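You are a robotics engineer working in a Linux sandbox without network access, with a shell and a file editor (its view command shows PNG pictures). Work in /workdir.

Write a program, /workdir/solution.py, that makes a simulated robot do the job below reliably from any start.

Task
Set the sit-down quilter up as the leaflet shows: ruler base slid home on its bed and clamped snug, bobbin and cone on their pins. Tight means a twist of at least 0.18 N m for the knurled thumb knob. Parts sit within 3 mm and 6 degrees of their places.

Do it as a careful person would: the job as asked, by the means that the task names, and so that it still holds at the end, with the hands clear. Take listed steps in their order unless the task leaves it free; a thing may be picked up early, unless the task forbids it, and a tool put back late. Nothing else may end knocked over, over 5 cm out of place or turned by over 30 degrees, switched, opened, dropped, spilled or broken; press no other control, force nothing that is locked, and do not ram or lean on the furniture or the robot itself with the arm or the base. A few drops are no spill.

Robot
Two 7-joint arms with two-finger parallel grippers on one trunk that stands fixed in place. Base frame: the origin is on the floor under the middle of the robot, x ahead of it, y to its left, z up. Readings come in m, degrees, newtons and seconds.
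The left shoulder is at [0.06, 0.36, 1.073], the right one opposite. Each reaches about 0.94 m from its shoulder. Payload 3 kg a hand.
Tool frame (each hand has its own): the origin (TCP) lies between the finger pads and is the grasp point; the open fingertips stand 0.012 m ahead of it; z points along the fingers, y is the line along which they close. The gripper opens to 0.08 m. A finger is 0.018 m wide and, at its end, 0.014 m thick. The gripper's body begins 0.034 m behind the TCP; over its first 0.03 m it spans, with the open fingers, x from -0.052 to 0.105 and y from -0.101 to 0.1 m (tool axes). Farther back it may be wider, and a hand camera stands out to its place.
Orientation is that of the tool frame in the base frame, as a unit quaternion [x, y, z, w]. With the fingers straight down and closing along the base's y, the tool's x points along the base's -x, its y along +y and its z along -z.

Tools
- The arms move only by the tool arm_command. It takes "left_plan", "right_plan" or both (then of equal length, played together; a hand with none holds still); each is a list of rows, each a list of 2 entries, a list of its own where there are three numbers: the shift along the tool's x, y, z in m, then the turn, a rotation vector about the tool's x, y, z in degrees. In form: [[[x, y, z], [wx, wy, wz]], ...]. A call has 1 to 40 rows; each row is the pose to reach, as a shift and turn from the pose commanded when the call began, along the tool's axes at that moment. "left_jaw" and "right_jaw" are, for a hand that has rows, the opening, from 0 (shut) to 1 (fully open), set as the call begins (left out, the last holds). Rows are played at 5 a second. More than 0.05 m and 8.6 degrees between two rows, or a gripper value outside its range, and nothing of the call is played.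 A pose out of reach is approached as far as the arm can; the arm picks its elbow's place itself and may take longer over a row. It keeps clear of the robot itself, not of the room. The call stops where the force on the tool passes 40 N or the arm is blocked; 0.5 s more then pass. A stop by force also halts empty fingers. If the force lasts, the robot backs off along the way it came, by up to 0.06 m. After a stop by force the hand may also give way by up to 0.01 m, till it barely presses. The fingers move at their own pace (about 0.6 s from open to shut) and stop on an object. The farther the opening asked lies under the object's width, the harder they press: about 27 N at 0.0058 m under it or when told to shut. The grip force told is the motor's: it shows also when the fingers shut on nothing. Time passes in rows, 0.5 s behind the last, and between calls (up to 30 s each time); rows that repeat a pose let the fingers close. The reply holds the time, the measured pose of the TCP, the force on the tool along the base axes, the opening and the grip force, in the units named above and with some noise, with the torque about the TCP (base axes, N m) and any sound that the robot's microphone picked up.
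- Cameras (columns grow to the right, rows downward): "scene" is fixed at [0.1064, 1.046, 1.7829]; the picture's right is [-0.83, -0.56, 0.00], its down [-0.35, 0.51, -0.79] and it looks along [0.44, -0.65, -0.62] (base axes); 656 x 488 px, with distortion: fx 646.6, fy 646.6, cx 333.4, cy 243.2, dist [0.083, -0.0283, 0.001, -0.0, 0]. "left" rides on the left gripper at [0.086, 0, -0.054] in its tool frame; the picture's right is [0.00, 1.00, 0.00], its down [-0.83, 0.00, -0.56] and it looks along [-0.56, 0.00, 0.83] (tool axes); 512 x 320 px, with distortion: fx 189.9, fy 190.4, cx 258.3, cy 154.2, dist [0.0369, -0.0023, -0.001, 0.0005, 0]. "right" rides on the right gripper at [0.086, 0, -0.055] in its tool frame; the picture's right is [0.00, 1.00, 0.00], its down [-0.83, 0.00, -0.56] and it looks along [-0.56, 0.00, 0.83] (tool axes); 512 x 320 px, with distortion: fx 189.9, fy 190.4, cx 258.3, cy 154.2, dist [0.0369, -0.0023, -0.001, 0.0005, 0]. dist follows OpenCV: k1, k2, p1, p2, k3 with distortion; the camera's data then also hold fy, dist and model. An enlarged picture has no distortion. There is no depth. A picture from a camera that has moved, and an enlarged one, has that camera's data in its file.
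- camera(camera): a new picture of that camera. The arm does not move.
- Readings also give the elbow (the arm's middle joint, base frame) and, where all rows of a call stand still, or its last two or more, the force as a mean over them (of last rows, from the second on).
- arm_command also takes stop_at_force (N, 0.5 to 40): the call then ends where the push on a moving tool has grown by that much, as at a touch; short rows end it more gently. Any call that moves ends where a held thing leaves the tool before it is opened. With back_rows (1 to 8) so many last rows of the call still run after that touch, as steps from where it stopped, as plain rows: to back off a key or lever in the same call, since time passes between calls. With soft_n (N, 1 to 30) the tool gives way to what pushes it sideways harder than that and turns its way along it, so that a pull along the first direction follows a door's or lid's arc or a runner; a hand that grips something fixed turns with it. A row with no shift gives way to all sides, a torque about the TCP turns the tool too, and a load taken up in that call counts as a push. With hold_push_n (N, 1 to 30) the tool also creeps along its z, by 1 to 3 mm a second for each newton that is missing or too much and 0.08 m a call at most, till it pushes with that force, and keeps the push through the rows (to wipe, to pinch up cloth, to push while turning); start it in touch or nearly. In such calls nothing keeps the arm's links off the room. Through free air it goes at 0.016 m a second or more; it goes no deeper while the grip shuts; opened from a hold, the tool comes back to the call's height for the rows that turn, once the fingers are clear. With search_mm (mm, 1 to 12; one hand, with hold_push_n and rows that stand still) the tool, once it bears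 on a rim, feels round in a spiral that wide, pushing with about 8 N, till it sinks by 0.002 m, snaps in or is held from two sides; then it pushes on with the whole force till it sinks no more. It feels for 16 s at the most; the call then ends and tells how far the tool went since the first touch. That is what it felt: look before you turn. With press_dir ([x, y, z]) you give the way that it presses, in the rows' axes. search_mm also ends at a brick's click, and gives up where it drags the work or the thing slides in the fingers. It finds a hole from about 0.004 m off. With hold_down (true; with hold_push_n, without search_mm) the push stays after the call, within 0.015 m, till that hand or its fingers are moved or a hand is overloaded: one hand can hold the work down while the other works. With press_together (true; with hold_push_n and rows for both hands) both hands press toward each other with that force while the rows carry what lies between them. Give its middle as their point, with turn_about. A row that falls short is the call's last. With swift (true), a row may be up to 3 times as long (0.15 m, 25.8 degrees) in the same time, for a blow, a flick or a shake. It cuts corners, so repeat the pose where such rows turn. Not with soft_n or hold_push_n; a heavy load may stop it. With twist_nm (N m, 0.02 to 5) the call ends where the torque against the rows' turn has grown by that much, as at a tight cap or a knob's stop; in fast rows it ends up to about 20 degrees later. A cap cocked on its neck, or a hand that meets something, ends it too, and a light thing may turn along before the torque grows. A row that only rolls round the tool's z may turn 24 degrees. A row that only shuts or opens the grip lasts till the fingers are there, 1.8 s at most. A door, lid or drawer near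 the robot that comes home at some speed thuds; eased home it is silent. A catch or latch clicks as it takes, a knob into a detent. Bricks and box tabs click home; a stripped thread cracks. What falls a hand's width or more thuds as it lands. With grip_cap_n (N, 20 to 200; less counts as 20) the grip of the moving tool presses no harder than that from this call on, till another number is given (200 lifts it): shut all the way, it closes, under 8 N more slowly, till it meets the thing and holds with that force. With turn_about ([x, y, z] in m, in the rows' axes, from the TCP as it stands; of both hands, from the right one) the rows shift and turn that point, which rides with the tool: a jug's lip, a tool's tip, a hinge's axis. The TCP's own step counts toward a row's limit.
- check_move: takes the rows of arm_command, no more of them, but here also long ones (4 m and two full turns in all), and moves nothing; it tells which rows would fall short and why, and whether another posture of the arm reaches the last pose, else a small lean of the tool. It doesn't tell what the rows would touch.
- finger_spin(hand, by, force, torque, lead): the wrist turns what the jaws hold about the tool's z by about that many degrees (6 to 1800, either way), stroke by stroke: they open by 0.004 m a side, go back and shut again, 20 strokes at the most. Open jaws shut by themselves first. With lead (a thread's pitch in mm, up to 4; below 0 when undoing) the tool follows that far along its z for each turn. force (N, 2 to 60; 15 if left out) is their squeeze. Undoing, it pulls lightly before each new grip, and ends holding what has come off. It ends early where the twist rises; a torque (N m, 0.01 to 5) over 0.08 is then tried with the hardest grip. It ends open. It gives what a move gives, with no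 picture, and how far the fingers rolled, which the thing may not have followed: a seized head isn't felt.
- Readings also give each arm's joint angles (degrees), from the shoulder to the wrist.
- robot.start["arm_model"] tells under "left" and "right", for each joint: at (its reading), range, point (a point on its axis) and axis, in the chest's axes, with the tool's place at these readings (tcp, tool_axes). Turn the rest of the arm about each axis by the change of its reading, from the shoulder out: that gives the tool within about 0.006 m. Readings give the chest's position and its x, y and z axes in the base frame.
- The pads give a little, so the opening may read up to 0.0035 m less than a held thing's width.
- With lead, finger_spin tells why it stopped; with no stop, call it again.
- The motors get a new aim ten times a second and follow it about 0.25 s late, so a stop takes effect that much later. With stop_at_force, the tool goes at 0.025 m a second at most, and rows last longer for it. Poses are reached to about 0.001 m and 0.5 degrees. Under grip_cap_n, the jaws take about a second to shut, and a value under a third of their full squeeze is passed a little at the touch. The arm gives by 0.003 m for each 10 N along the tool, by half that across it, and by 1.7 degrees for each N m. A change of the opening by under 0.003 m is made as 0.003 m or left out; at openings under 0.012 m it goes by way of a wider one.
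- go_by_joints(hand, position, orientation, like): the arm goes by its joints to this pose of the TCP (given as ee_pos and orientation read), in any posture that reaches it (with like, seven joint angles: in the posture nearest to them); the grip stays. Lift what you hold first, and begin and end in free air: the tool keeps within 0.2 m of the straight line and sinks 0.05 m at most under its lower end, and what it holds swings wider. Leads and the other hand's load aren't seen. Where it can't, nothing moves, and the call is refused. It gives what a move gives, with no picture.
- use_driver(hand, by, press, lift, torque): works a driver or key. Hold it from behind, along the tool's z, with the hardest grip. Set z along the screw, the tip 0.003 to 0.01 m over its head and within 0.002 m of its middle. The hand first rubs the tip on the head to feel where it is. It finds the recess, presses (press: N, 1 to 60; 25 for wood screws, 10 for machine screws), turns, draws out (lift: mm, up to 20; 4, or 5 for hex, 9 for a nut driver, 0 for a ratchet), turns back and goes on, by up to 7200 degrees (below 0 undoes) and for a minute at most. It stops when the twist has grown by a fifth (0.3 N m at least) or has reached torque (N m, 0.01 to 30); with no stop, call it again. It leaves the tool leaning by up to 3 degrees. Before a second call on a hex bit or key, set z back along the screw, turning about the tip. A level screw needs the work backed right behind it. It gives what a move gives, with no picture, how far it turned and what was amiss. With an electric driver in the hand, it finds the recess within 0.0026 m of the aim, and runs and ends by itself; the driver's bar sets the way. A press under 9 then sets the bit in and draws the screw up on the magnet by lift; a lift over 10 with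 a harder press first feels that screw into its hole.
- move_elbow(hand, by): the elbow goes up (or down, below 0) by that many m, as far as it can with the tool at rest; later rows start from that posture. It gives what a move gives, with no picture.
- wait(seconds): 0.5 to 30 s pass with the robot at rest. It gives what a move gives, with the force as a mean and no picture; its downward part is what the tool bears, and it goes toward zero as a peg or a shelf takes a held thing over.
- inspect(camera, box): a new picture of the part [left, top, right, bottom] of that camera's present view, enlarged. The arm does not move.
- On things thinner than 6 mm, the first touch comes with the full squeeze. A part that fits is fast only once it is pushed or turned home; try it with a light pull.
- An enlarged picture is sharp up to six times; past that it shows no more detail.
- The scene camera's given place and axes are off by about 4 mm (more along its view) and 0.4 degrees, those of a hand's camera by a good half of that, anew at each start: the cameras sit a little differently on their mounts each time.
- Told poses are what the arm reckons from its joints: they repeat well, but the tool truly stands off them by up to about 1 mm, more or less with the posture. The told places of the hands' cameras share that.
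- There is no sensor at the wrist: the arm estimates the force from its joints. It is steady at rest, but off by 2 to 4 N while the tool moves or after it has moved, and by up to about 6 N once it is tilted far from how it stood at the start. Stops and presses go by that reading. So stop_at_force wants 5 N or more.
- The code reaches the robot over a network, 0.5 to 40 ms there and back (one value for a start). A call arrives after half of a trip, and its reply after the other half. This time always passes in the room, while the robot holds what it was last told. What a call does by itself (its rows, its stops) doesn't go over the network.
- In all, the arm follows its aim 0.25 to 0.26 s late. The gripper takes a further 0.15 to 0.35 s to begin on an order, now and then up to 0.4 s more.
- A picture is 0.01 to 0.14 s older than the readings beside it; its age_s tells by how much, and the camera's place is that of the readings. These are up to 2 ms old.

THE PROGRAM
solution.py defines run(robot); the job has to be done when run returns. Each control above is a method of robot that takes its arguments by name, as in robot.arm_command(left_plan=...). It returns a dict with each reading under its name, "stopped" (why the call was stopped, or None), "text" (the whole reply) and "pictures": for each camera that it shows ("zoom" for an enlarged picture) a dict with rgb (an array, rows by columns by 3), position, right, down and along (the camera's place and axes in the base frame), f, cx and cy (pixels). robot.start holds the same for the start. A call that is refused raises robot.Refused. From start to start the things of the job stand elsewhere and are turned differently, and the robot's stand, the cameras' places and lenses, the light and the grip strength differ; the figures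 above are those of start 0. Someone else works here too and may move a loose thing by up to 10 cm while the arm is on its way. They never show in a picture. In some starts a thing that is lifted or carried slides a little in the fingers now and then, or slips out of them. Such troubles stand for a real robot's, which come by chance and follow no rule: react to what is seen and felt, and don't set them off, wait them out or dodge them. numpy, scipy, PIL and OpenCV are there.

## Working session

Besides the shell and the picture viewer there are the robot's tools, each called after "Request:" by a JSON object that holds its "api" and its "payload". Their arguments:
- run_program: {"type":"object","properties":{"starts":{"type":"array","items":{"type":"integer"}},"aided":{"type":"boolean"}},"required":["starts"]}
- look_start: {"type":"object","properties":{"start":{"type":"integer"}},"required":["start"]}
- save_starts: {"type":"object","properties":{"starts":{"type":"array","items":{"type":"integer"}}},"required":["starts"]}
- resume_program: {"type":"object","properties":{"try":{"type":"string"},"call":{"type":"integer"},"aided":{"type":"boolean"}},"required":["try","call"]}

Start 0 reads:
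t: 0.0
left_ee_pos: [0.4601, 0.2756, 1.1455]
left_orientation: [0.0, 1.0, 0.0, 0.0]
left_force: [0.0, 0.0, 0.0]
left_wrist_torque: [0.0, 0.0, 0.0]
left_finger_gap: 0.0801
left_grasp_force: 0.0
left_joint angles: [4.5, -27.2, 6.3, 134.9, 3.0, 72.2, 9.2]
left_elbow: [-0.0119, 0.3572, 1.392]
right_ee_pos: [0.5224, -0.156, 1.1633]
right_orientation: [0.0, 1.0, 0.0, 0.0]
right_force: [0.0, 0.0, 0.0]
right_wrist_torque: [0.0, 0.0, 0.0]
right_finger_gap: 0.0801
right_grasp_force: 0.0
right_joint angles: [17.9, -10.2, 5.4, 116.4, 1.0, 73.8, 23.0]
right_elbow: [0.081, -0.3452, 1.3989]
chest position: [-0.0002, 0.0001, 1.0731]
chest axes: [[1.0, 0.0, 0.0], [0.0, 1.0, 0.0], [0.0, 0.0, 1.0]]
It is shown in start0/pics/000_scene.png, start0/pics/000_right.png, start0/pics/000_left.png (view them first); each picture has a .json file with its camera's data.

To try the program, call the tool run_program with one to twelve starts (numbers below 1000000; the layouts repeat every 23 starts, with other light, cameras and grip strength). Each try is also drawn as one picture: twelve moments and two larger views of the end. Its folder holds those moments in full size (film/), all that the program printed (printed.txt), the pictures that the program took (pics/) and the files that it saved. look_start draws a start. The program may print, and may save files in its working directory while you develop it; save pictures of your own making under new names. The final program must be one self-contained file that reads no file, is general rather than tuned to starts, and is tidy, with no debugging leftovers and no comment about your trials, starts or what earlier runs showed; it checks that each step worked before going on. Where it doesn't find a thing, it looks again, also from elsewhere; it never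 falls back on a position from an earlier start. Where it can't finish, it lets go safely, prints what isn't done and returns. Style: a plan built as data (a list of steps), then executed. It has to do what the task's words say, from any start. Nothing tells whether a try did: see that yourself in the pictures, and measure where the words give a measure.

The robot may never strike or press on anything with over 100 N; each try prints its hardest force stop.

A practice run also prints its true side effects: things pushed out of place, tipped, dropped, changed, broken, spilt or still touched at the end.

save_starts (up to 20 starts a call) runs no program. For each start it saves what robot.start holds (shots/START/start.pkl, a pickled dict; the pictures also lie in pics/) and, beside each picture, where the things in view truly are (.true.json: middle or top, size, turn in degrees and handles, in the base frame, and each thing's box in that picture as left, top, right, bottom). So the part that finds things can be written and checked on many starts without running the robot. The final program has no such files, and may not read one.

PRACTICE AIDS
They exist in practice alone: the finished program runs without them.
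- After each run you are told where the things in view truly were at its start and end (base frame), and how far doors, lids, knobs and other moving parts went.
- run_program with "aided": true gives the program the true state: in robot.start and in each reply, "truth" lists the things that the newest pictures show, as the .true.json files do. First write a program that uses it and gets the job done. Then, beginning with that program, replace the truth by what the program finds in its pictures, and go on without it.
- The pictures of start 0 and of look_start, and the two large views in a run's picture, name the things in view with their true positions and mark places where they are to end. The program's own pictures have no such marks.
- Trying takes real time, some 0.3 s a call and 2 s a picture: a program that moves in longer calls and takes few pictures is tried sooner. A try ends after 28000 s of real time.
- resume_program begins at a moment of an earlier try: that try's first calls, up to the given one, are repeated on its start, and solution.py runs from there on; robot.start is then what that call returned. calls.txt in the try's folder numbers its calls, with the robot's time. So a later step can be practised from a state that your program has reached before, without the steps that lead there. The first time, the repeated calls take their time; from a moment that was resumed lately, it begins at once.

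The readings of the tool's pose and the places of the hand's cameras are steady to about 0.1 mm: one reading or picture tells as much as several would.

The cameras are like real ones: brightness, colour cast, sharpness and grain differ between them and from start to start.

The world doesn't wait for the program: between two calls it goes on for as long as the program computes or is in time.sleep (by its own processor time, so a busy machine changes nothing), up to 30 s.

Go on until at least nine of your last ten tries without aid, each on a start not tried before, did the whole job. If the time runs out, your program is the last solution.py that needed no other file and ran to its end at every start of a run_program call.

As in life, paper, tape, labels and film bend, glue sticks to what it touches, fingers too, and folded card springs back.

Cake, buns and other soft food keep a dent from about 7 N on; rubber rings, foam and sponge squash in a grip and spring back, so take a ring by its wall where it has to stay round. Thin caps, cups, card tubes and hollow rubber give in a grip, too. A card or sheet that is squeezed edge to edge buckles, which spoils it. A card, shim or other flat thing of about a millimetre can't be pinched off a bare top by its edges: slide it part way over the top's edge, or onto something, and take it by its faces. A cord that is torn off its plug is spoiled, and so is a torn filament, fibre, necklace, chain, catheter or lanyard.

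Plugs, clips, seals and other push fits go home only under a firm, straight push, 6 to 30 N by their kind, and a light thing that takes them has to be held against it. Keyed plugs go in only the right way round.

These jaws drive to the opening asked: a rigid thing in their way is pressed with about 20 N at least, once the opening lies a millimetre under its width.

```bash
cd /workdir; ls -laR . | head -50; cat start0/pics/*.json; nproc; free -g; python3 -V
```

```text
.:
total 16
drwxr-xr-x  4 agent agent 4096 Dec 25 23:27 .
drwxr-xr-x 22 root  root  4096 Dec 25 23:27 ..
drwxr-xr-x  2 agent agent 4096 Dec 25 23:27 pics
drwxr-xr-x  3 agent agent 4096 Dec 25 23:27 start0

./pics:
total 8
drwxr-xr-x 2 agent agent 4096 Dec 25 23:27 .
drwxr-xr-x 4 agent agent 4096 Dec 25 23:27 ..

./start0:
total 12
drwxr-xr-x 3 agent agent 4096 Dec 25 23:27 .
drwxr-xr-x 4 agent agent 4096 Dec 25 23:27 ..
drwxr-xr-x 2 agent agent 4096 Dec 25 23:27 pics

./start0/pics:
total 956
drwxr-xr-x 2 agent agent   4096 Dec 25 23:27 .
drwxr-xr-x 3 agent agent   4096 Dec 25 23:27 ..
-rw-r--r-- 1 agent agent    274 Jan  1  1970 000_left.json
-rw-r--r-- 1 agent agent 233329 Jan  1  1970 000_left.png
-rw-r--r-- 1 agent agent    274 Jan  1  1970 000_right.json
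-rw-r--r-- 1 agent agent 246449 Jan  1  1970 000_right.png
-rw-r--r-- 1 agent agent    270 Jan  1  1970 000_scene.json
-rw-r--r-- 1 agent agent 473912 Jan  1  1970 000_scene.png
{"position": [0.3751, 0.2754, 1.1999], "right": [-0.0009, 1.0, -0.0001], "down": [0.8269, 0.0008, 0.5625], "along": [0.5625, 0.0004, -0.8269], "f": 189.9, "cx": 258.3, "cy": 154.2, "fy": 190.4, "dist": [0.0369, -0.0023, -0.001, 0.0005, 0], "model": "radial", "age_s": 0.088}{"position": [0.4368, -0.1555, 1.2179], "right": [-0.0009, 1.0, 0.0003], "down": [0.8269, 0.0005, 0.5623], "along": [0.5623, 0.0007, -0.8269], "f": 189.9, "cx": 258.3, "cy": 154.2, "fy": 190.4, "dist": [0.0369, -0.0023, -0.001, 0.0005, 0], "model": "radial", "age_s": 0.092}{"position": [0.1064, 1.046, 1.7829], "right": [-0.8254, -0.5645, 0.0], "down": [-0.349, 0.5103, -0.786], "along": [0.4437, -0.6488, -0.6182], "f": 646.6, "cx": 333.4, "cy": 243.2, "fy": 646.6, "dist": [0.083, -0.0283, 0.001, -0.0, 0], "model": "radial", "age_s": 0.074}2
               total        used        free      shared  buff/cache   available
Mem:               3           0           3           0           0           3
Swap:              0           0           0
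Python 3.13.15
```

View /workdir/start0/pics/000_scene.png

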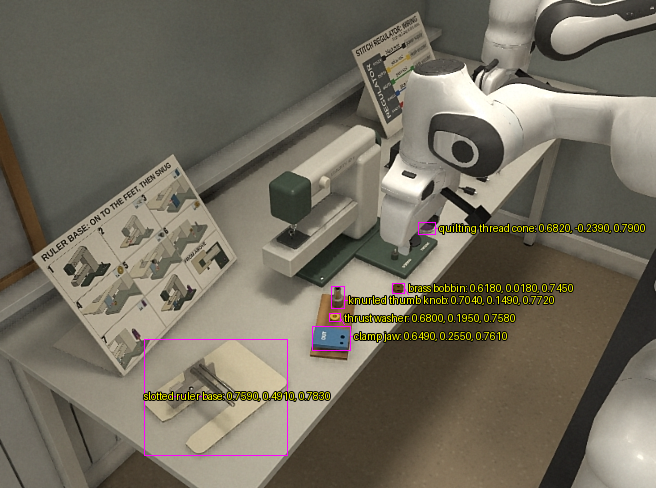

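View /workdir/start0/pics/000_right.png

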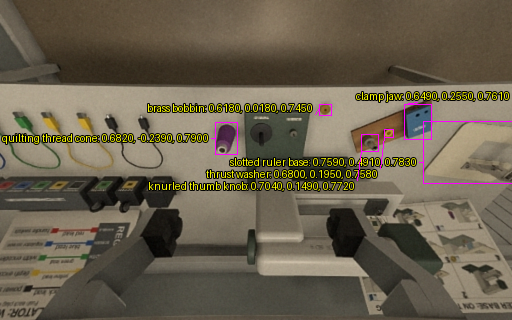

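View /workdir/start0/pics/000_left.png

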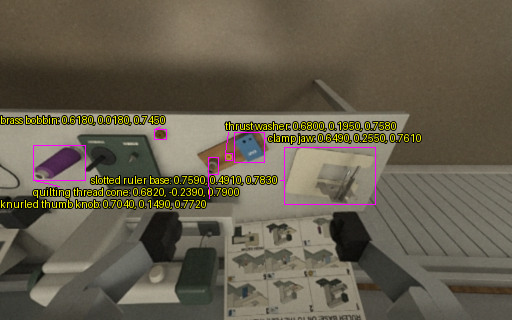

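```bash
cd /workdir; cat > solution.py <<'E'
import numpy as np, pickle
from PIL import Image
def run(robot):
    s=robot.start
    for k,v in s.items():
        if k!='pictures': print(k,v)
    for i,b in enumerate([[20,140,250,380],[30,200,140,300],[100,160,210,260],[70,270,180,380],[140,220,250,320],[250,110,420,300],[130,320,300,470],[295,270,415,370],[350,0,450,130],[340,200,460,300]]):
        r=robot.inspect(camera='scene',box=b)
        print(r['text'])
        print({k:(v if k!='rgb' else v.shape) for k,v in r['pictures']['zoom'].items()})
E
```

```text
(no output)
```

Request:
{"api": "run_program", "payload": {"starts": [0], "aided": true}}

```text
start 0: the program ran to its end; ended at 0 s after 10 calls; force stops 0; side effects: none; picture: runs/001_start0/film.png
truly, at the start (base frame, m): slotted ruler base middle [0.759, 0.491, 0.783], turned 82.0 degrees; clamp jaw middle [0.649, 0.255, 0.761], turned -62.0 degrees; thrust washer middle [0.68, 0.195, 0.758], turned -62.0 degrees; brass bobbin middle [0.618, 0.018, 0.745], turned -83.0 degrees; quilting thread cone middle [0.682, -0.239, 0.79], turned 164.0 degrees; knurled thumb knob middle [0.704, 0.149, 0.772], turned -62.0 degrees
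truly, at the end (base frame, m): slotted ruler base middle [0.759, 0.491, 0.783], turned 82.0 degrees; clamp jaw middle [0.649, 0.255, 0.761], turned -62.0 degrees; thrust washer middle [0.68, 0.195, 0.758], turned -62.0 degrees; brass bobbin middle [0.618, 0.018, 0.745], turned -83.0 degrees; quilting thread cone middle [0.682, -0.239, 0.79], turned 164.0 degrees; knurled thumb knob middle [0.704, 0.149, 0.772], turned -62.0 degrees
3186.3, 'cx': 1536.0, 'cy': 211.3, 'age_s': 0.091, 'rgb': (489, 656, 3)}
4.90 times; it has an f, cx and cy of its own
{'position': array([0.1064, 1.046 , 1.7829]), 'right': array([-0.8254, -0.5645,  0.    ]), 'down': array([-0.349 ,  0.5103, -0.786 ]), 'along': array([ 0.4437, -0.6488, -0.6182]), 'f': 3170.8, 'cx': 1195.9, 'cy': 406.5, 'age_s': 0.067, 'rgb': (489, 656, 3)}
4.47 times; it has an f, cx and cy of its own
{'position': array([0.1064, 1.046 , 1.7829]), 'right': array([-0.8254, -0.5645,  0.    ]), 'down': array([-0.349 ,  0.5103, -0.786 ]), 'along': array([ 0.4437, -0.6488, -0.6182]), 'f': 2892.8, 'cx': 1249.8, 'cy': -117.9, 'age_s': 0.077, 'rgb': (489, 656, 3)}
4.90 times; it has an f, cx and cy of its own
{'position': array([0.1064, 1.046 , 1.7829]), 'right': array([-0.8254, -0.5645,  0.    ]), 'down': array([-0.349 ,  0.5103, -0.786 ]), 'along': array([ 0.4437, -0.6488, -0.6182]), 'f': 3168.3, 'cx': 1002.1, 'cy': 113.5, 'age_s': 0.087, 'rgb': (489, 656, 3)}
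2.58 times; it has an f, cx and cy of its own
{'position': array([0.1064, 1.046 , 1.7829]), 'right': array([-0.8254, -0.5645,  0.    ]), 'down': array([-0.349 ,  0.5103, -0.786 ]), 'along': array([ 0.4437, -0.6488, -0.6182]), 'f': 1666.9, 'cx': 323.7, 'cy': 342.4, 'age_s': 0.064, 'rgb': (489, 656, 3)}
3.29 times; it has an f, cx and cy of its own
{'position': array([0.1064, 1.046 , 1.7829]), 'right': array([-0.8254, -0.5645,  0.    ]), 'down': array([-0.349 ,  0.5103, -0.786 ]), 'along': array([ 0.4437, -0.6488, -0.6182]), 'f': 2129.9, 'cx': 714.4, 'cy': -250.4, 'age_s': 0.084, 'rgb': (489, 656, 3)}
4.91 times; it has an f, cx and cy of its own
{'position': array([0.1064, 1.046 , 1.7829]), 'right': array([-0.8254, -0.5645,  0.    ]), 'down': array([-0.349 ,  0.5103, -0.786 ]), 'along': array([ 0.4437, -0.6488, -0.6182]), 'f': 3173.4, 'cx': 222.2, 'cy': -131.3, 'age_s': 0.061, 'rgb': (489, 656, 3)}
3.82 times; it has an f, cx and cy of its own
{'position': array([0.1064, 1.046 , 1.7829]), 'right': array([-0.8254, -0.5645,  0.    ]), 'down': array([-0.349 ,  0.5103, -0.786 ]), 'along': array([ 0.4437, -0.6488, -0.6182]), 'f': 2467.3, 'cx': 75.2, 'cy': 918.8, 'age_s': 0.071, 'rgb': (489, 656, 3)}
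4.89 times; it has an f, cx and cy of its own
{'position': array([0.1064, 1.046 , 1.7829]), 'right': array([-0.8254, -0.5645,  0.    ]), 'down': array([-0.349 ,  0.5103, -0.786 ]), 'along': array([ 0.4437, -0.6488, -0.6182]), 'f': 3163.2, 'cx': 3.2, 'cy': 211.0, 'age_s': 0.081, 'rgb': (489, 656, 3)}
```

Request:
{"api": "save_starts", "payload": {"starts": [0,1,2,3,4,5,6,7,8,9,10,11]}}

```text
shots/0: start.pkl, pics/000_scene.true.json, pics/000_right.true.json, pics/000_left.true.json
shots/1: start.pkl, pics/000_scene.true.json, pics/000_right.true.json, pics/000_left.true.json
shots/2: start.pkl, pics/000_scene.true.json, pics/000_right.true.json, pics/000_left.true.json
shots/3: start.pkl, pics/000_scene.true.json, pics/000_right.true.json, pics/000_left.true.json
shots/4: start.pkl, pics/000_scene.true.json, pics/000_right.true.json, pics/000_left.true.json
shots/5: start.pkl, pics/000_scene.true.json, pics/000_right.true.json, pics/000_left.true.json
shots/6: start.pkl, pics/000_scene.true.json, pics/000_right.true.json, pics/000_left.true.json
shots/7: start.pkl, pics/000_scene.true.json, pics/000_right.true.json, pics/000_left.true.json
shots/8: start.pkl, pics/000_scene.true.json, pics/000_right.true.json, pics/000_left.true.json
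shots/9: start.pkl, pics/000_scene.true.json, pics/000_right.true.json, pics/000_left.true.json
shots/10: start.pkl, pics/000_scene.true.json, pics/000_right.true.json, pics/000_left.true.json
shots/11: start.pkl, pics/000_scene.true.json, pics/000_right.true.json, pics/000_left.true.json
```

```bash
cd /workdir; ls -R runs/001_start0; head -c 7000 runs/001_start0/printed.txt; cat shots/0/pics/000_scene.true.json
```

```text
runs/001_start0:
calls.txt
film
film.png
pics
printed.txt
solution.py

runs/001_start0/film:
00_0s.png
01_0s.png
02_0s.png
03_0s.png
04_0s.png
05_0s.png
06_0s.png
07_0s.png
08_0s.png
09_0s.png
10_0s.png
11_0s.png

runs/001_start0/pics:
000_left.json
000_left.png
000_right.json
000_right.png
000_scene.json
000_scene.png
001_zoom.json
001_zoom.png
002_zoom.json
002_zoom.png
003_zoom.json
003_zoom.png
004_zoom.json
004_zoom.png
005_zoom.json
005_zoom.png
006_zoom.json
006_zoom.png
007_zoom.json
007_zoom.png
008_zoom.json
008_zoom.png
009_zoom.json
009_zoom.png
010_zoom.json
010_zoom.png
stopped None
text t: 0.0
left_ee_pos: [0.4601, 0.2756, 1.1455]
left_orientation: [0.0, 1.0, 0.0, 0.0]
left_force: [0.0, 0.0, 0.0]
left_wrist_torque: [0.0, 0.0, 0.0]
left_finger_gap: 0.0801
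left_grasp_force: 0.0
left_joint angles: [4.5, -27.2, 6.3, 134.9, 3.0, 72.2, 9.2]
left_elbow: [-0.0119, 0.3572, 1.392]
right_ee_pos: [0.5224, -0.156, 1.1633]
right_orientation: [0.0, 1.0, 0.0, 0.0]
right_force: [0.0, 0.0, 0.0]
right_wrist_torque: [0.0, 0.0, 0.0]
right_finger_gap: 0.0801
right_grasp_force: 0.0
right_joint angles: [17.9, -10.2, 5.4, 116.4, 1.0, 73.8, 23.0]
right_elbow: [0.081, -0.3452, 1.3989]
chest position: [-0.0002, 0.0001, 1.0731]
chest axes: [[1.0, 0.0, 0.0], [0.0, 1.0, 0.0], [0.0, 0.0, 1.0]]
t 0.0
left_ee_pos [0.4601, 0.2756, 1.1455]
left_orientation [0.0, 1.0, 0.0, 0.0]
left_force [0.0, 0.0, 0.0]
left_wrist_torque [0.0, 0.0, 0.0]
left_finger_gap 0.0801
left_grasp_force 0.0
left_joint angles [4.5, -27.2, 6.3, 134.9, 3.0, 72.2, 9.2]
left_elbow [-0.0119, 0.3572, 1.392]
right_ee_pos [0.5224, -0.156, 1.1633]
right_orientation [0.0, 1.0, 0.0, 0.0]
right_force [0.0, 0.0, 0.0]
right_wrist_torque [0.0, 0.0, 0.0]
right_finger_gap 0.0801
right_grasp_force 0.0
right_joint angles [17.9, -10.2, 5.4, 116.4, 1.0, 73.8, 23.0]
right_elbow [0.081, -0.3452, 1.3989]
chest position [-0.0002, 0.0001, 1.0731]
chest axes [[1.0, 0.0, 0.0], [0.0, 1.0, 0.0], [0.0, 0.0, 1.0]]
truth [{'name': 'slotted ruler base', 'centre': [0.759, 0.491, 0.783], 'size': [0.23, 0.087, 0.186], 'yaw': 82.0, 'tilt': 90, 'foot_top_z': [0.74, 0.827]}, {'name': 'clamp jaw', 'centre': [0.649, 0.255, 0.761], 'size': [0.052, 0.076, 0.01], 'yaw': -62.0, 'tilt': 0, 'foot_top_z': [0.756, 0.766]}, {'name': 'thrust washer', 'centre': [0.68, 0.195, 0.758], 'size': [0.022, 0.021, 0.005], 'yaw': -62.0, 'tilt': 0, 'foot_top_z': [0.756, 0.761]}, {'name': 'brass bobbin', 'centre': [0.618, 0.018, 0.745], 'size': [0.025, 0.025, 0.011], 'yaw': -83.0, 'tilt': 0, 'foot_top_z': [0.74, 0.751]}, {'name': 'quilting thread cone',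 'centre': [0.682, -0.239, 0.79], 'size': [0.049, 0.049, 0.1], 'yaw': 164.0, 'tilt': 0, 'foot_top_z': [0.74, 0.84]}, {'name': 'knurled thumb knob', 'centre': [0.704, 0.149, 0.772], 'size': [0.028, 0.028, 0.049], 'yaw': -62.0, 'tilt': 180, 'foot_top_z': [0.748, 0.797]}]
arm_model {'left': {'at': [4.49, -27.16, 6.33, 134.86, 3.04, 72.17, 9.19], 'range': [[-164.0, 164.0], [-99.0, 99.0], [-164.0, 164.0], [6.0, 174.0], [-164.0, 164.0], [-33.0, 179.0], [-209.0, 119.0]], 'point': [[0.06, 0.36, 0.0], [0.06, 0.36, 0.0], [-0.0838, 0.3713, 0.2812], [-0.0118, 0.3565, 0.3186], [0.3733, 0.2897, 0.2795], [0.3733, 0.2897, 0.2795], [0.4602, 0.2756, 0.1725]], 'axis': [[0.0, 0.0, -1.0], [0.0783, 0.9969, 0.0], [0.455, -0.0358, -0.8898], [0.1757, 0.9832, 0.0503], [-0.9397, 0.1523, 0.3061], [0.1599, 0.9871, -0.0001], [-0.0001, 0.0002, 1.0]], 'slides': [False, False, False, False, False, False, False], 'tcp': [0.4602, 0.2756, 0.0725], 'tool_axes': [[-1.0, 0.0001, -0.0001], [0.0001, 1.0, -0.0002], [0.0001, -0.0002, -1.0]]}, 'right': {'at': [17.95, -10.17, 5.42, 116.37, 1.0, 73.77, 23.0], 'range': [[-164.0, 164.0], [-99.0, 99.0], [-164.0, 164.0], [6.0, 174.0], [-164.0, 164.0], [-33.0, 179.0], [-209.0, 119.0]], 'point': [[0.06, -0.36, 0.0], [0.06, -0.36, 0.0], [0.0069, -0.3772, 0.311], [0.0814, -0.3449, 0.3255], [0.4414, -0.1905, 0.2973], [0.4414, -0.1905, 0.2973], [0.5224, -0.1561, 0.1903]], 'axis': [[0.0, 0.0, 1.0], [-0.3082, 0.9513, 0.0], [-0.168, -0.0544, 0.9843], [-0.3952, 0.9184, -0.0167], [0.8837, 0.3752, -0.2797], [-0.3908, 0.9205, 0.0001], [-0.0002, 0.0001, -1.0]], 'slides': [False, False, False, False, False, False, False], 'tcp': [0.5224, -0.1561, 0.0903], 'tool_axes': [[-1.0, 0.0, 0.0002], [0.0, 1.0, 0.0001], [-0.0002, 0.0001, -1.0]]}}
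2.05 times; it has an f, cx and cy of its own
{'position': array([0.1064, 1.046 , 1.7829]), 'right': array([-0.8254, -0.5645,  0.    ]), 'down': array([-0.349 ,  0.5103, -0.786 ]), 'along': array([ 0.4437, -0.6488, -0.6182]), 'f': 1322.6, 'cx': 671.8, 'cy': 210.4, 'age_s': 0.081, 'rgb': (489, 656, 3)}
4.93 times; it has an f, cx and cy of its own
{'position': array([0.1064, 1.046 , 1.7829]), 'right': array([-0.8254, -0.5645,  0.    ]), 'down': array([-0.349 ,  0.5103, -0.786 ]), 'along': array([ 0.4437, -0.6488, -0.6182]), 'f': 3186.3, 'cx': 1536.0, 'cy': 211.3, 'age_s': 0.091, 'rgb': (489, 656, 3)}
4.90 times; it has an f, cx and cy of its own
{'position': array([0.1064, 1.046 , 1.7829]), 'right': array([-0.8254, -0.5645,  0.    ]), 'down': array([-0.349 ,  0.5103, -0.786 ]), 'along': array([ 0.4437, -0.6488, -0.6182]), 'f': 3170.8, 'cx': 1195.9, 'cy': 406.5, 'age_s': 0.067, 'rgb': (489, 656, 3)}
4.47 times; it has an f, cx and cy of its own
{'position': array([0.1064, 1.046 , 1.7829]), 'right': array([-0.8254, -0.5645,  0.    ]), 'down': array([-0.349 ,  0.5103, -0.786 ]), 'along': array([ 0.4437, -0.6488, -0.6182]), 'f': 2892.8, 'cx': 1249.8, 'cy': -117.9, 'age_s': 0.077, 'rgb': (489, 656, 3)}
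4.90 times; it has an f, cx and cy of its own
{'position': array([0.1064, 1.046 , 1.7829]), 'right': array([-0.8254, -0.5645,  0.    ]), 'down': array([-0.349 ,  0.5103, -0.786 ]), 'along': array([ 0.4437, -0.6488, -0.6182]), 'f': 3168.3, 'cx': 1002.1, 'cy': 113.5, 'age_s': 0.087, 'rgb': (489, 656, 3)}
2.58 times; it has an f, cx and cy of its own
{'position': array([0.1064, 1.046 , 1.7829]), 'right': array([-0.8254, -0.5645,  0.    ]), 'down': array([-0.349 ,  0.5103, -0.786 ]), 'along': array([ 0.4437, -0.6488, -0.6182]), 'f': 1666.9, 'cx': 323.7, 'cy': 342.4, 'age_s': 0.064, 'rgb': (489, 656, 3)}
3.29 times; it has an f, cx and cy of its own
{'position': array([0.1064, 1.046 , 1.7829]), 'right': array([-0.8254, -0.5645,  0.    ]), 'down': array([-0.349 ,  0.5103, -0.786 ]), 'along': array([ 0.4437, -0.6488, -0.6182]), 'f': 2129.9, 'cx': 714.4, 'cy': -250.4, 'age_s': 0.084, 'rgb': (489, 656, 3)}
4.91 times; it has an f, cx and cy of its own
{'position': array([0.1064, 1.046 , 1.7829]), 'right': array([-0.8254, -0.5645,  0.    ]), 'down': array([-0.349 ,  0.5103, -0.786 ]), 'along': array([ 0.4437, -0.6488, -0.6182]), 'f': 3173.4, 'cx': 222.2, 'cy': -131.3, 'age_s': 0.061, 'rgb': (489, 656, 3)}
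3.82 times; it has an f, cx and cy of its own
{'position': array([0.1064, 1.046 , 1.7829]), 'right': array([-0.8254, -0.5645,  0.    ]), 'down': array([-0.349 ,  0.5103, -0.786 ]), 'along': array([ 0.4437, -0.6488, -0.6182]), 'f': 2467.3, 'cx': 75.2, 'cy': 918.8, 'age_s': 0.071, 'rgb': (489, 656, 3)}
4.89 times; it has an f, cx and cy of its own
{'position': array([0.1064, 1.046 , 1.7829]), 'right': array([-0.8254, -0.5645,  0.    ]), 'down': array([-0.349 ,  0.5103, -0.786 ]), 'along': array([ 0.4437, -0.6488, -0.6182]), 'f': 3163.2, 'cx': 3.2, 'cy': 211.0, 'age_s': 0.081, 'rgb': (489, 656, 3)}
{"time_s": 0.0, "things": [{"name": "slotted ruler base", "centre": [0.759, 0.491, 0.783], "size": [0.23, 0.087, 0.186], "yaw": 82.0, "tilt": 90, "foot_top_z": [0.74, 0.827], "box": [144, 339, 287, 455]}, {"name": "clamp jaw", "centre": [0.649, 0.255, 0.761], "size": [0.052, 0.076, 0.01], "yaw": -62.0, "tilt": 0, "foot_top_z": [0.756, 0.766], "box": [312, 326, 350, 350]}, {"name": "thrust washer", "centre": [0.68, 0.195, 0.758], "size": [0.022, 0.021, 0.005], "yaw": -62.0, "tilt": 0, "foot_top_z": [0.756, 0.761], "box": [329, 313, 340, 321]}, {"name": "brass bobbin", "centre": [0.618, 0.018, 0.745], "size": [0.025, 0.025, 0.011], "yaw": -83.0, "tilt": 0, "foot_top_z": [0.74, 0.751], "box": [392, 283, 404, 293]}, {"name": "quilting thread cone", "centre": [0.682, -0.239, 0.79], "size": [0.049, 0.049, 0.1], "yaw": 164.0, "tilt": 0, "foot_top_z": [0.74, 0.84], "box": [418, 222, 435, 234]}, {"name": "knurled thumb knob", "centre": [0.704, 0.149, 0.772], "size": [0.028, 0.028, 0.049], "yaw": -62.0, "tilt": 180, "foot_top_z": [0.748, 0.797], "box": [331, 286, 344, 308]}]}
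```

View /workdir/runs/001_start0/pics/001_zoom.png

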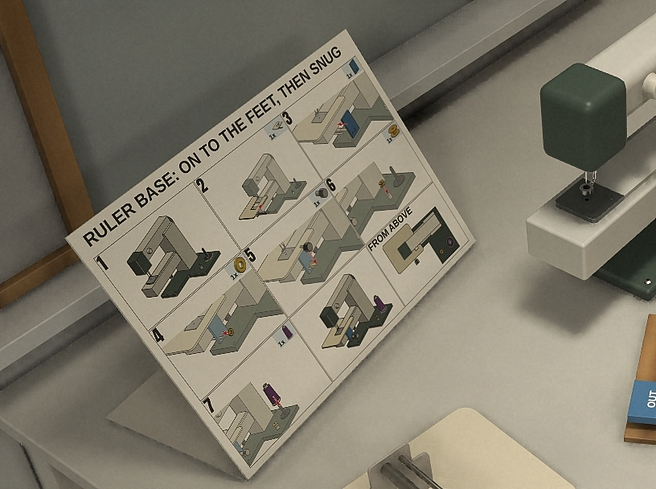

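View /workdir/runs/001_start0/pics/006_zoom.png

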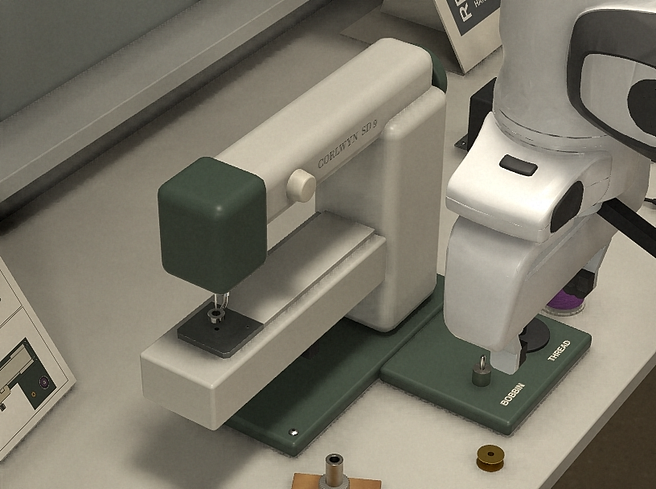

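View /workdir/runs/001_start0/pics/007_zoom.png

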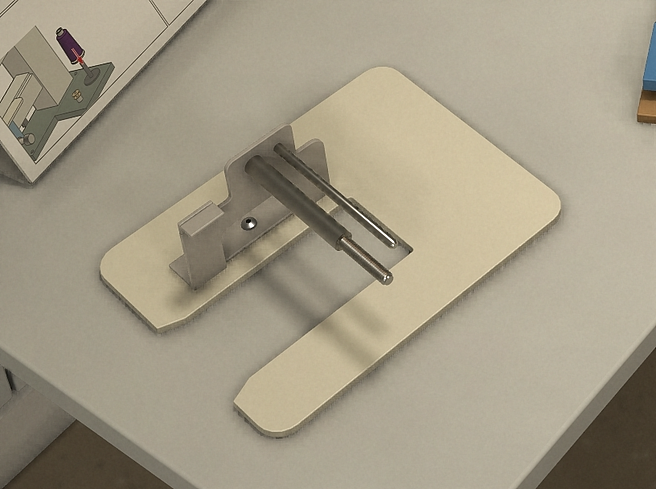

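View /workdir/runs/001_start0/pics/008_zoom.png

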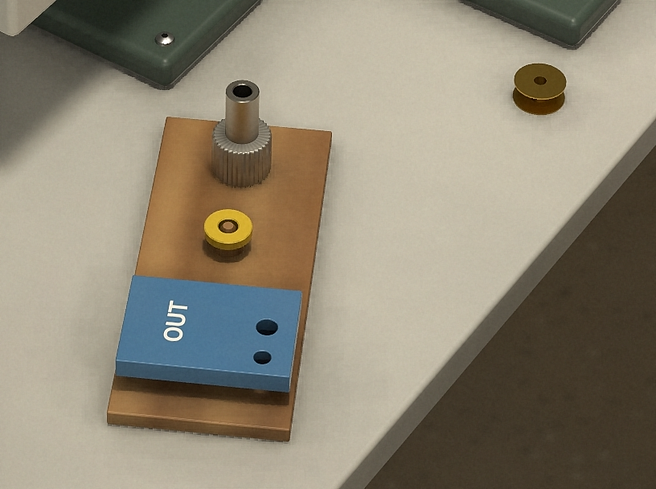

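View /workdir/runs/001_start0/film.png

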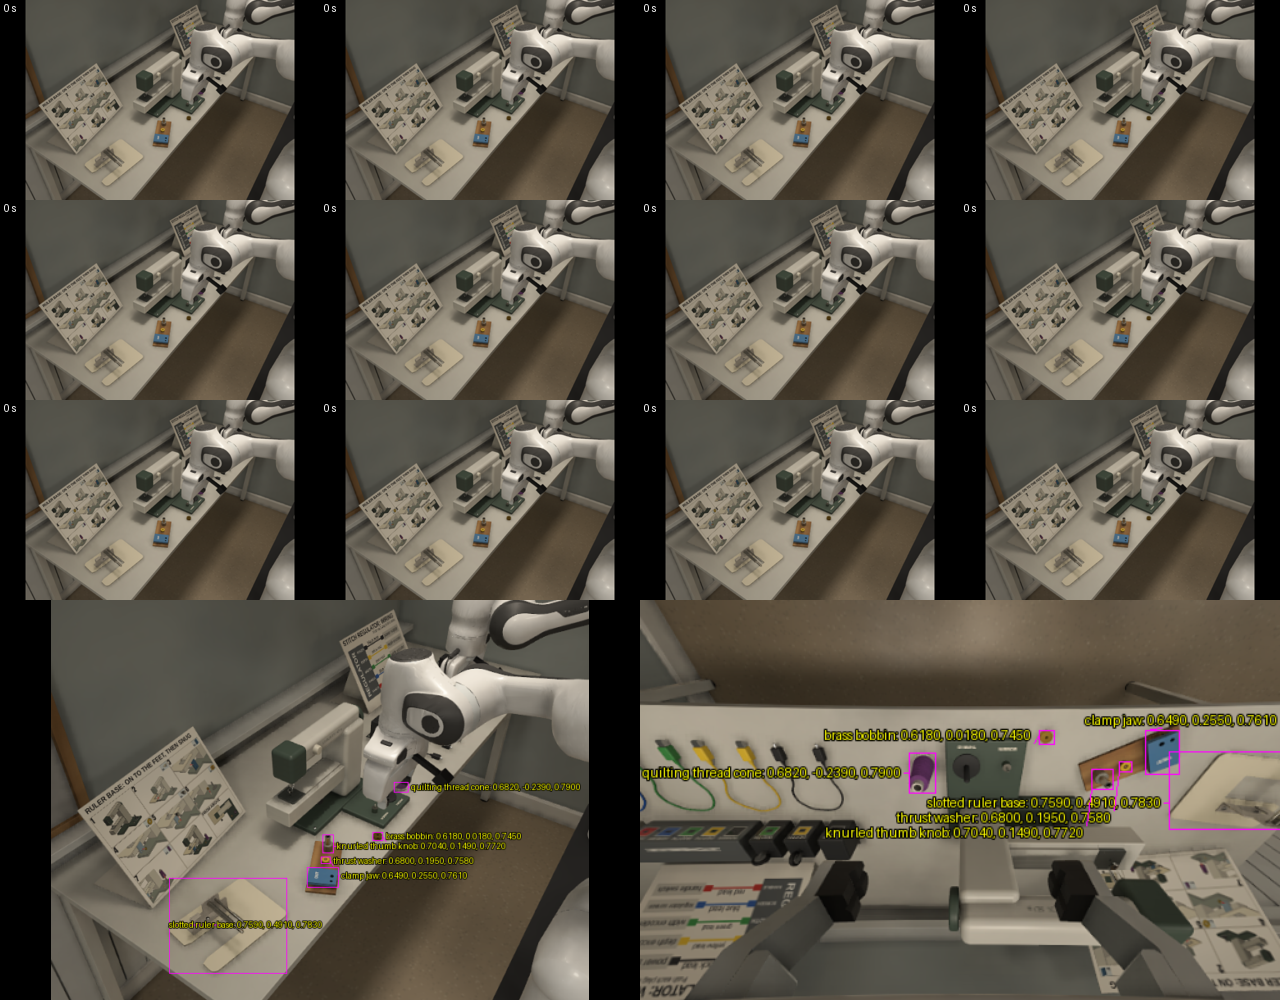

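```bash
cd /workdir; python3 -c "
from PIL import Image
import json
im=Image.new('RGB',(656*3,488*2))
for k in range(2):
  for i in range(6):
    im.paste(Image.open(f'shots/{i+6*k}/pics/000_scene.png'),(656*(i%3),488*(i//3)))
  im.save(f'pics/m{k}.png')
for i in range(12):
    T={}
    for c in ['scene','left','right']:
        for t in json.load(open(f'shots/{i}/pics/000_{c}.true.json'))['things']: T[t['name']]=t
    print(i)
    for n,t in T.items(): print('   ',n,t['centre'],t['size'],t['yaw'],t['tilt'],t['foot_top_z'])
"
```

```text
0
    slotted ruler base [0.759, 0.491, 0.783] [0.23, 0.087, 0.186] 82.0 90 [0.74, 0.827]
    clamp jaw [0.649, 0.255, 0.761] [0.052, 0.076, 0.01] -62.0 0 [0.756, 0.766]
    thrust washer [0.68, 0.195, 0.758] [0.022, 0.021, 0.005] -62.0 0 [0.756, 0.761]
    brass bobbin [0.618, 0.018, 0.745] [0.025, 0.025, 0.011] -83.0 0 [0.74, 0.751]
    quilting thread cone [0.682, -0.239, 0.79] [0.049, 0.049, 0.1] 164.0 0 [0.74, 0.84]
    knurled thumb knob [0.704, 0.149, 0.772] [0.028, 0.028, 0.049] -62.0 180 [0.748, 0.797]
1
    slotted ruler base [0.756, 0.345, 0.783] [0.23, 0.087, 0.186] 94.0 90 [0.74, 0.827]
    clamp jaw [0.662, 0.142, 0.761] [0.052, 0.076, 0.01] -112.0 0 [0.756, 0.766]
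    thrust washer [0.636, 0.08, 0.758] [0.022, 0.021, 0.005] -112.0 0 [0.756, 0.761]
    brass bobbin [0.552, -0.088, 0.745] [0.025, 0.025, 0.011] 14.0 0 [0.74, 0.751]
    quilting thread cone [0.646, -0.347, 0.79] [0.049, 0.049, 0.1] 140.0 0 [0.74, 0.84]
    knurled thumb knob [0.616, 0.032, 0.772] [0.028, 0.028, 0.049] -112.0 180 [0.748, 0.797]
    small ribbed board [0.641, 0.091, 0.75] [0.19, 0.08, 0.021] -112.0 0 [0.74, 0.761]
2
    slotted ruler base [0.698, 0.376, 0.783] [0.23, 0.087, 0.186] 108.0 90 [0.74, 0.827]
    clamp jaw [0.616, 0.066, 0.761] [0.052, 0.076, 0.01] -92.0 0 [0.756, 0.766]
    thrust washer [0.613, -0.001, 0.758] [0.022, 0.021, 0.005] -92.0 0 [0.756, 0.761]
    brass bobbin [0.722, 0.202, 0.745] [0.025, 0.025, 0.011] 143.0 0 [0.74, 0.751]
    quilting thread cone [0.809, -0.448, 0.79] [0.049, 0.049, 0.1] 24.0 0 [0.74, 0.84]
    knurled thumb knob [0.611, -0.052, 0.772] [0.028, 0.028, 0.049] -92.0 180 [0.748, 0.797]
3
    slotted ruler base [0.764, 0.395, 0.783] [0.23, 0.087, 0.186] 86.0 90 [0.74, 0.827]
    clamp jaw [0.606, 0.16, 0.761] [0.052, 0.076, 0.01] -72.0 0 [0.756, 0.766]
    thrust washer [0.626, 0.096, 0.758] [0.022, 0.021, 0.005] -72.0 0 [0.756, 0.761]
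    brass bobbin [0.854, 0.052, 0.745] [0.025, 0.025, 0.011] 144.0 0 [0.74, 0.751]
    quilting thread cone [0.616, -0.08, 0.79] [0.049, 0.049, 0.1] -76.0 0 [0.74, 0.84]
    knurled thumb knob [0.642, 0.046, 0.772] [0.028, 0.028, 0.049] -72.0 180 [0.748, 0.797]
4
    slotted ruler base [0.697, 0.375, 0.783] [0.23, 0.087, 0.186] 75.0 90 [0.74, 0.827]
    clamp jaw [0.685, 0.118, 0.761] [0.052, 0.076, 0.01] -96.0 0 [0.756, 0.766]
    thrust washer [0.678, 0.051, 0.758] [0.022, 0.021, 0.005] -96.0 0 [0.756, 0.761]
    brass bobbin [0.734, 0.205, 0.745] [0.025, 0.025, 0.011] -132.0 0 [0.74, 0.751]
    quilting thread cone [0.584, -0.389, 0.79] [0.049, 0.049, 0.1] 124.0 0 [0.74, 0.84]
    knurled thumb knob [0.673, -0.001, 0.772] [0.028, 0.028, 0.049] -96.0 180 [0.748, 0.797]
5
    slotted ruler base [0.701, 0.585, 0.783] [0.23, 0.087, 0.186] 121.0 90 [0.74, 0.827]
    clamp jaw [0.624, 0.322, 0.761] [0.052, 0.076, 0.01] -108.0 0 [0.756, 0.766]
    thrust washer [0.604, 0.258, 0.758] [0.022, 0.021, 0.005] -108.0 0 [0.756, 0.761]
    brass bobbin [0.592, 0.121, 0.745] [0.025, 0.025, 0.011] -121.0 0 [0.74, 0.751]
    quilting thread cone [0.837, -0.152, 0.79] [0.049, 0.049, 0.1] 61.0 0 [0.74, 0.84]
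    knurled thumb knob [0.588, 0.208, 0.772] [0.028, 0.028, 0.049] -108.0 180 [0.748, 0.797]
6
    slotted ruler base [0.746, 0.361, 0.783] [0.23, 0.087, 0.186] 68.0 90 [0.74, 0.827]
    clamp jaw [0.654, 0.119, 0.761] [0.052, 0.076, 0.01] -91.0 0 [0.756, 0.766]
    thrust washer [0.653, 0.052, 0.758] [0.022, 0.021, 0.005] -91.0 0 [0.756, 0.761]
    brass bobbin [0.704, -0.074, 0.745] [0.025, 0.025, 0.011] -74.0 0 [0.74, 0.751]
    quilting thread cone [0.792, -0.384, 0.79] [0.049, 0.049, 0.1] 44.0 0 [0.74, 0.84]
    knurled thumb knob [0.652, 0.0, 0.772] [0.028, 0.028, 0.049] -91.0 180 [0.748, 0.797]
7
    slotted ruler base [0.719, 0.347, 0.783] [0.23, 0.087, 0.186] 87.0 90 [0.74, 0.827]
    clamp jaw [0.58, 0.118, 0.761] [0.052, 0.076, 0.01] -90.0 0 [0.756, 0.766]
    thrust washer [0.58, 0.051, 0.758] [0.022, 0.021, 0.005] -90.0 0 [0.756, 0.761]
    brass bobbin [0.701, 0.048, 0.745] [0.025, 0.025, 0.011] 52.0 0 [0.74, 0.751]
    quilting thread cone [0.594, -0.092, 0.79] [0.049, 0.049, 0.1] -127.0 0 [0.74, 0.84]
    knurled thumb knob [0.58, -0.001, 0.772] [0.028, 0.028, 0.049] -90.0 180 [0.748, 0.797]
8
    slotted ruler base [0.84, 0.322, 0.783] [0.23, 0.087, 0.186] 98.0 90 [0.74, 0.827]
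    clamp jaw [0.736, 0.057, 0.761] [0.052, 0.076, 0.01] -113.0 0 [0.756, 0.766]
    thrust washer [0.71, -0.005, 0.758] [0.022, 0.021, 0.005] -113.0 0 [0.756, 0.761]
    brass bobbin [0.787, -0.15, 0.745] [0.025, 0.025, 0.011] -37.0 0 [0.74, 0.751]
    quilting thread cone [0.787, -0.46, 0.79] [0.049, 0.049, 0.1] -38.0 0 [0.74, 0.84]
    knurled thumb knob [0.689, -0.053, 0.772] [0.028, 0.028, 0.049] -113.0 180 [0.748, 0.797]
9
    slotted ruler base [0.671, 0.244, 0.783] [0.23, 0.087, 0.186] 89.0 90 [0.74, 0.827]
    clamp jaw [0.592, 0.061, 0.761] [0.052, 0.076, 0.01] -90.0 0 [0.756, 0.766]
    thrust washer [0.592, -0.006, 0.758] [0.022, 0.021, 0.005] -90.0 0 [0.756, 0.761]
    brass bobbin [0.683, -0.105, 0.745] [0.025, 0.025, 0.011] 2.0 0 [0.74, 0.751]
    quilting thread cone [0.618, -0.141, 0.79] [0.049, 0.049, 0.1] 21.0 0 [0.74, 0.84]
    knurled thumb knob [0.592, -0.058, 0.772] [0.028, 0.028, 0.049] -90.0 180 [0.748, 0.797]
10
    slotted ruler base [0.675, 0.417, 0.783] [0.23, 0.087, 0.186] 116.0 90 [0.74, 0.827]
    clamp jaw [0.668, 0.215, 0.761] [0.052, 0.076, 0.01] -88.0 0 [0.756, 0.766]
    thrust washer [0.67, 0.148, 0.758] [0.022, 0.021, 0.005] -88.0 0 [0.756, 0.761]
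    brass bobbin [0.859, -0.22, 0.745] [0.025, 0.025, 0.011] -133.0 0 [0.74, 0.751]
    quilting thread cone [0.688, -0.04, 0.79] [0.049, 0.049, 0.1] 42.0 0 [0.74, 0.84]
    knurled thumb knob [0.672, 0.096, 0.772] [0.028, 0.028, 0.049] -88.0 180 [0.748, 0.797]
11
    slotted ruler base [0.767, 0.369, 0.783] [0.23, 0.087, 0.186] 110.0 90 [0.74, 0.827]
    clamp jaw [0.662, 0.089, 0.761] [0.052, 0.076, 0.01] -88.0 0 [0.756, 0.766]
    thrust washer [0.665, 0.022, 0.758] [0.022, 0.021, 0.005] -88.0 0 [0.756, 0.761]
    brass bobbin [0.879, 0.148, 0.745] [0.025, 0.025, 0.011] -59.0 0 [0.74, 0.751]
    quilting thread cone [0.74, -0.37, 0.79] [0.049, 0.049, 0.1] -1.0 0 [0.74, 0.84]
    knurled thumb knob [0.667, -0.03, 0.772] [0.028, 0.028, 0.049] -88.0 180 [0.748, 0.797]
```

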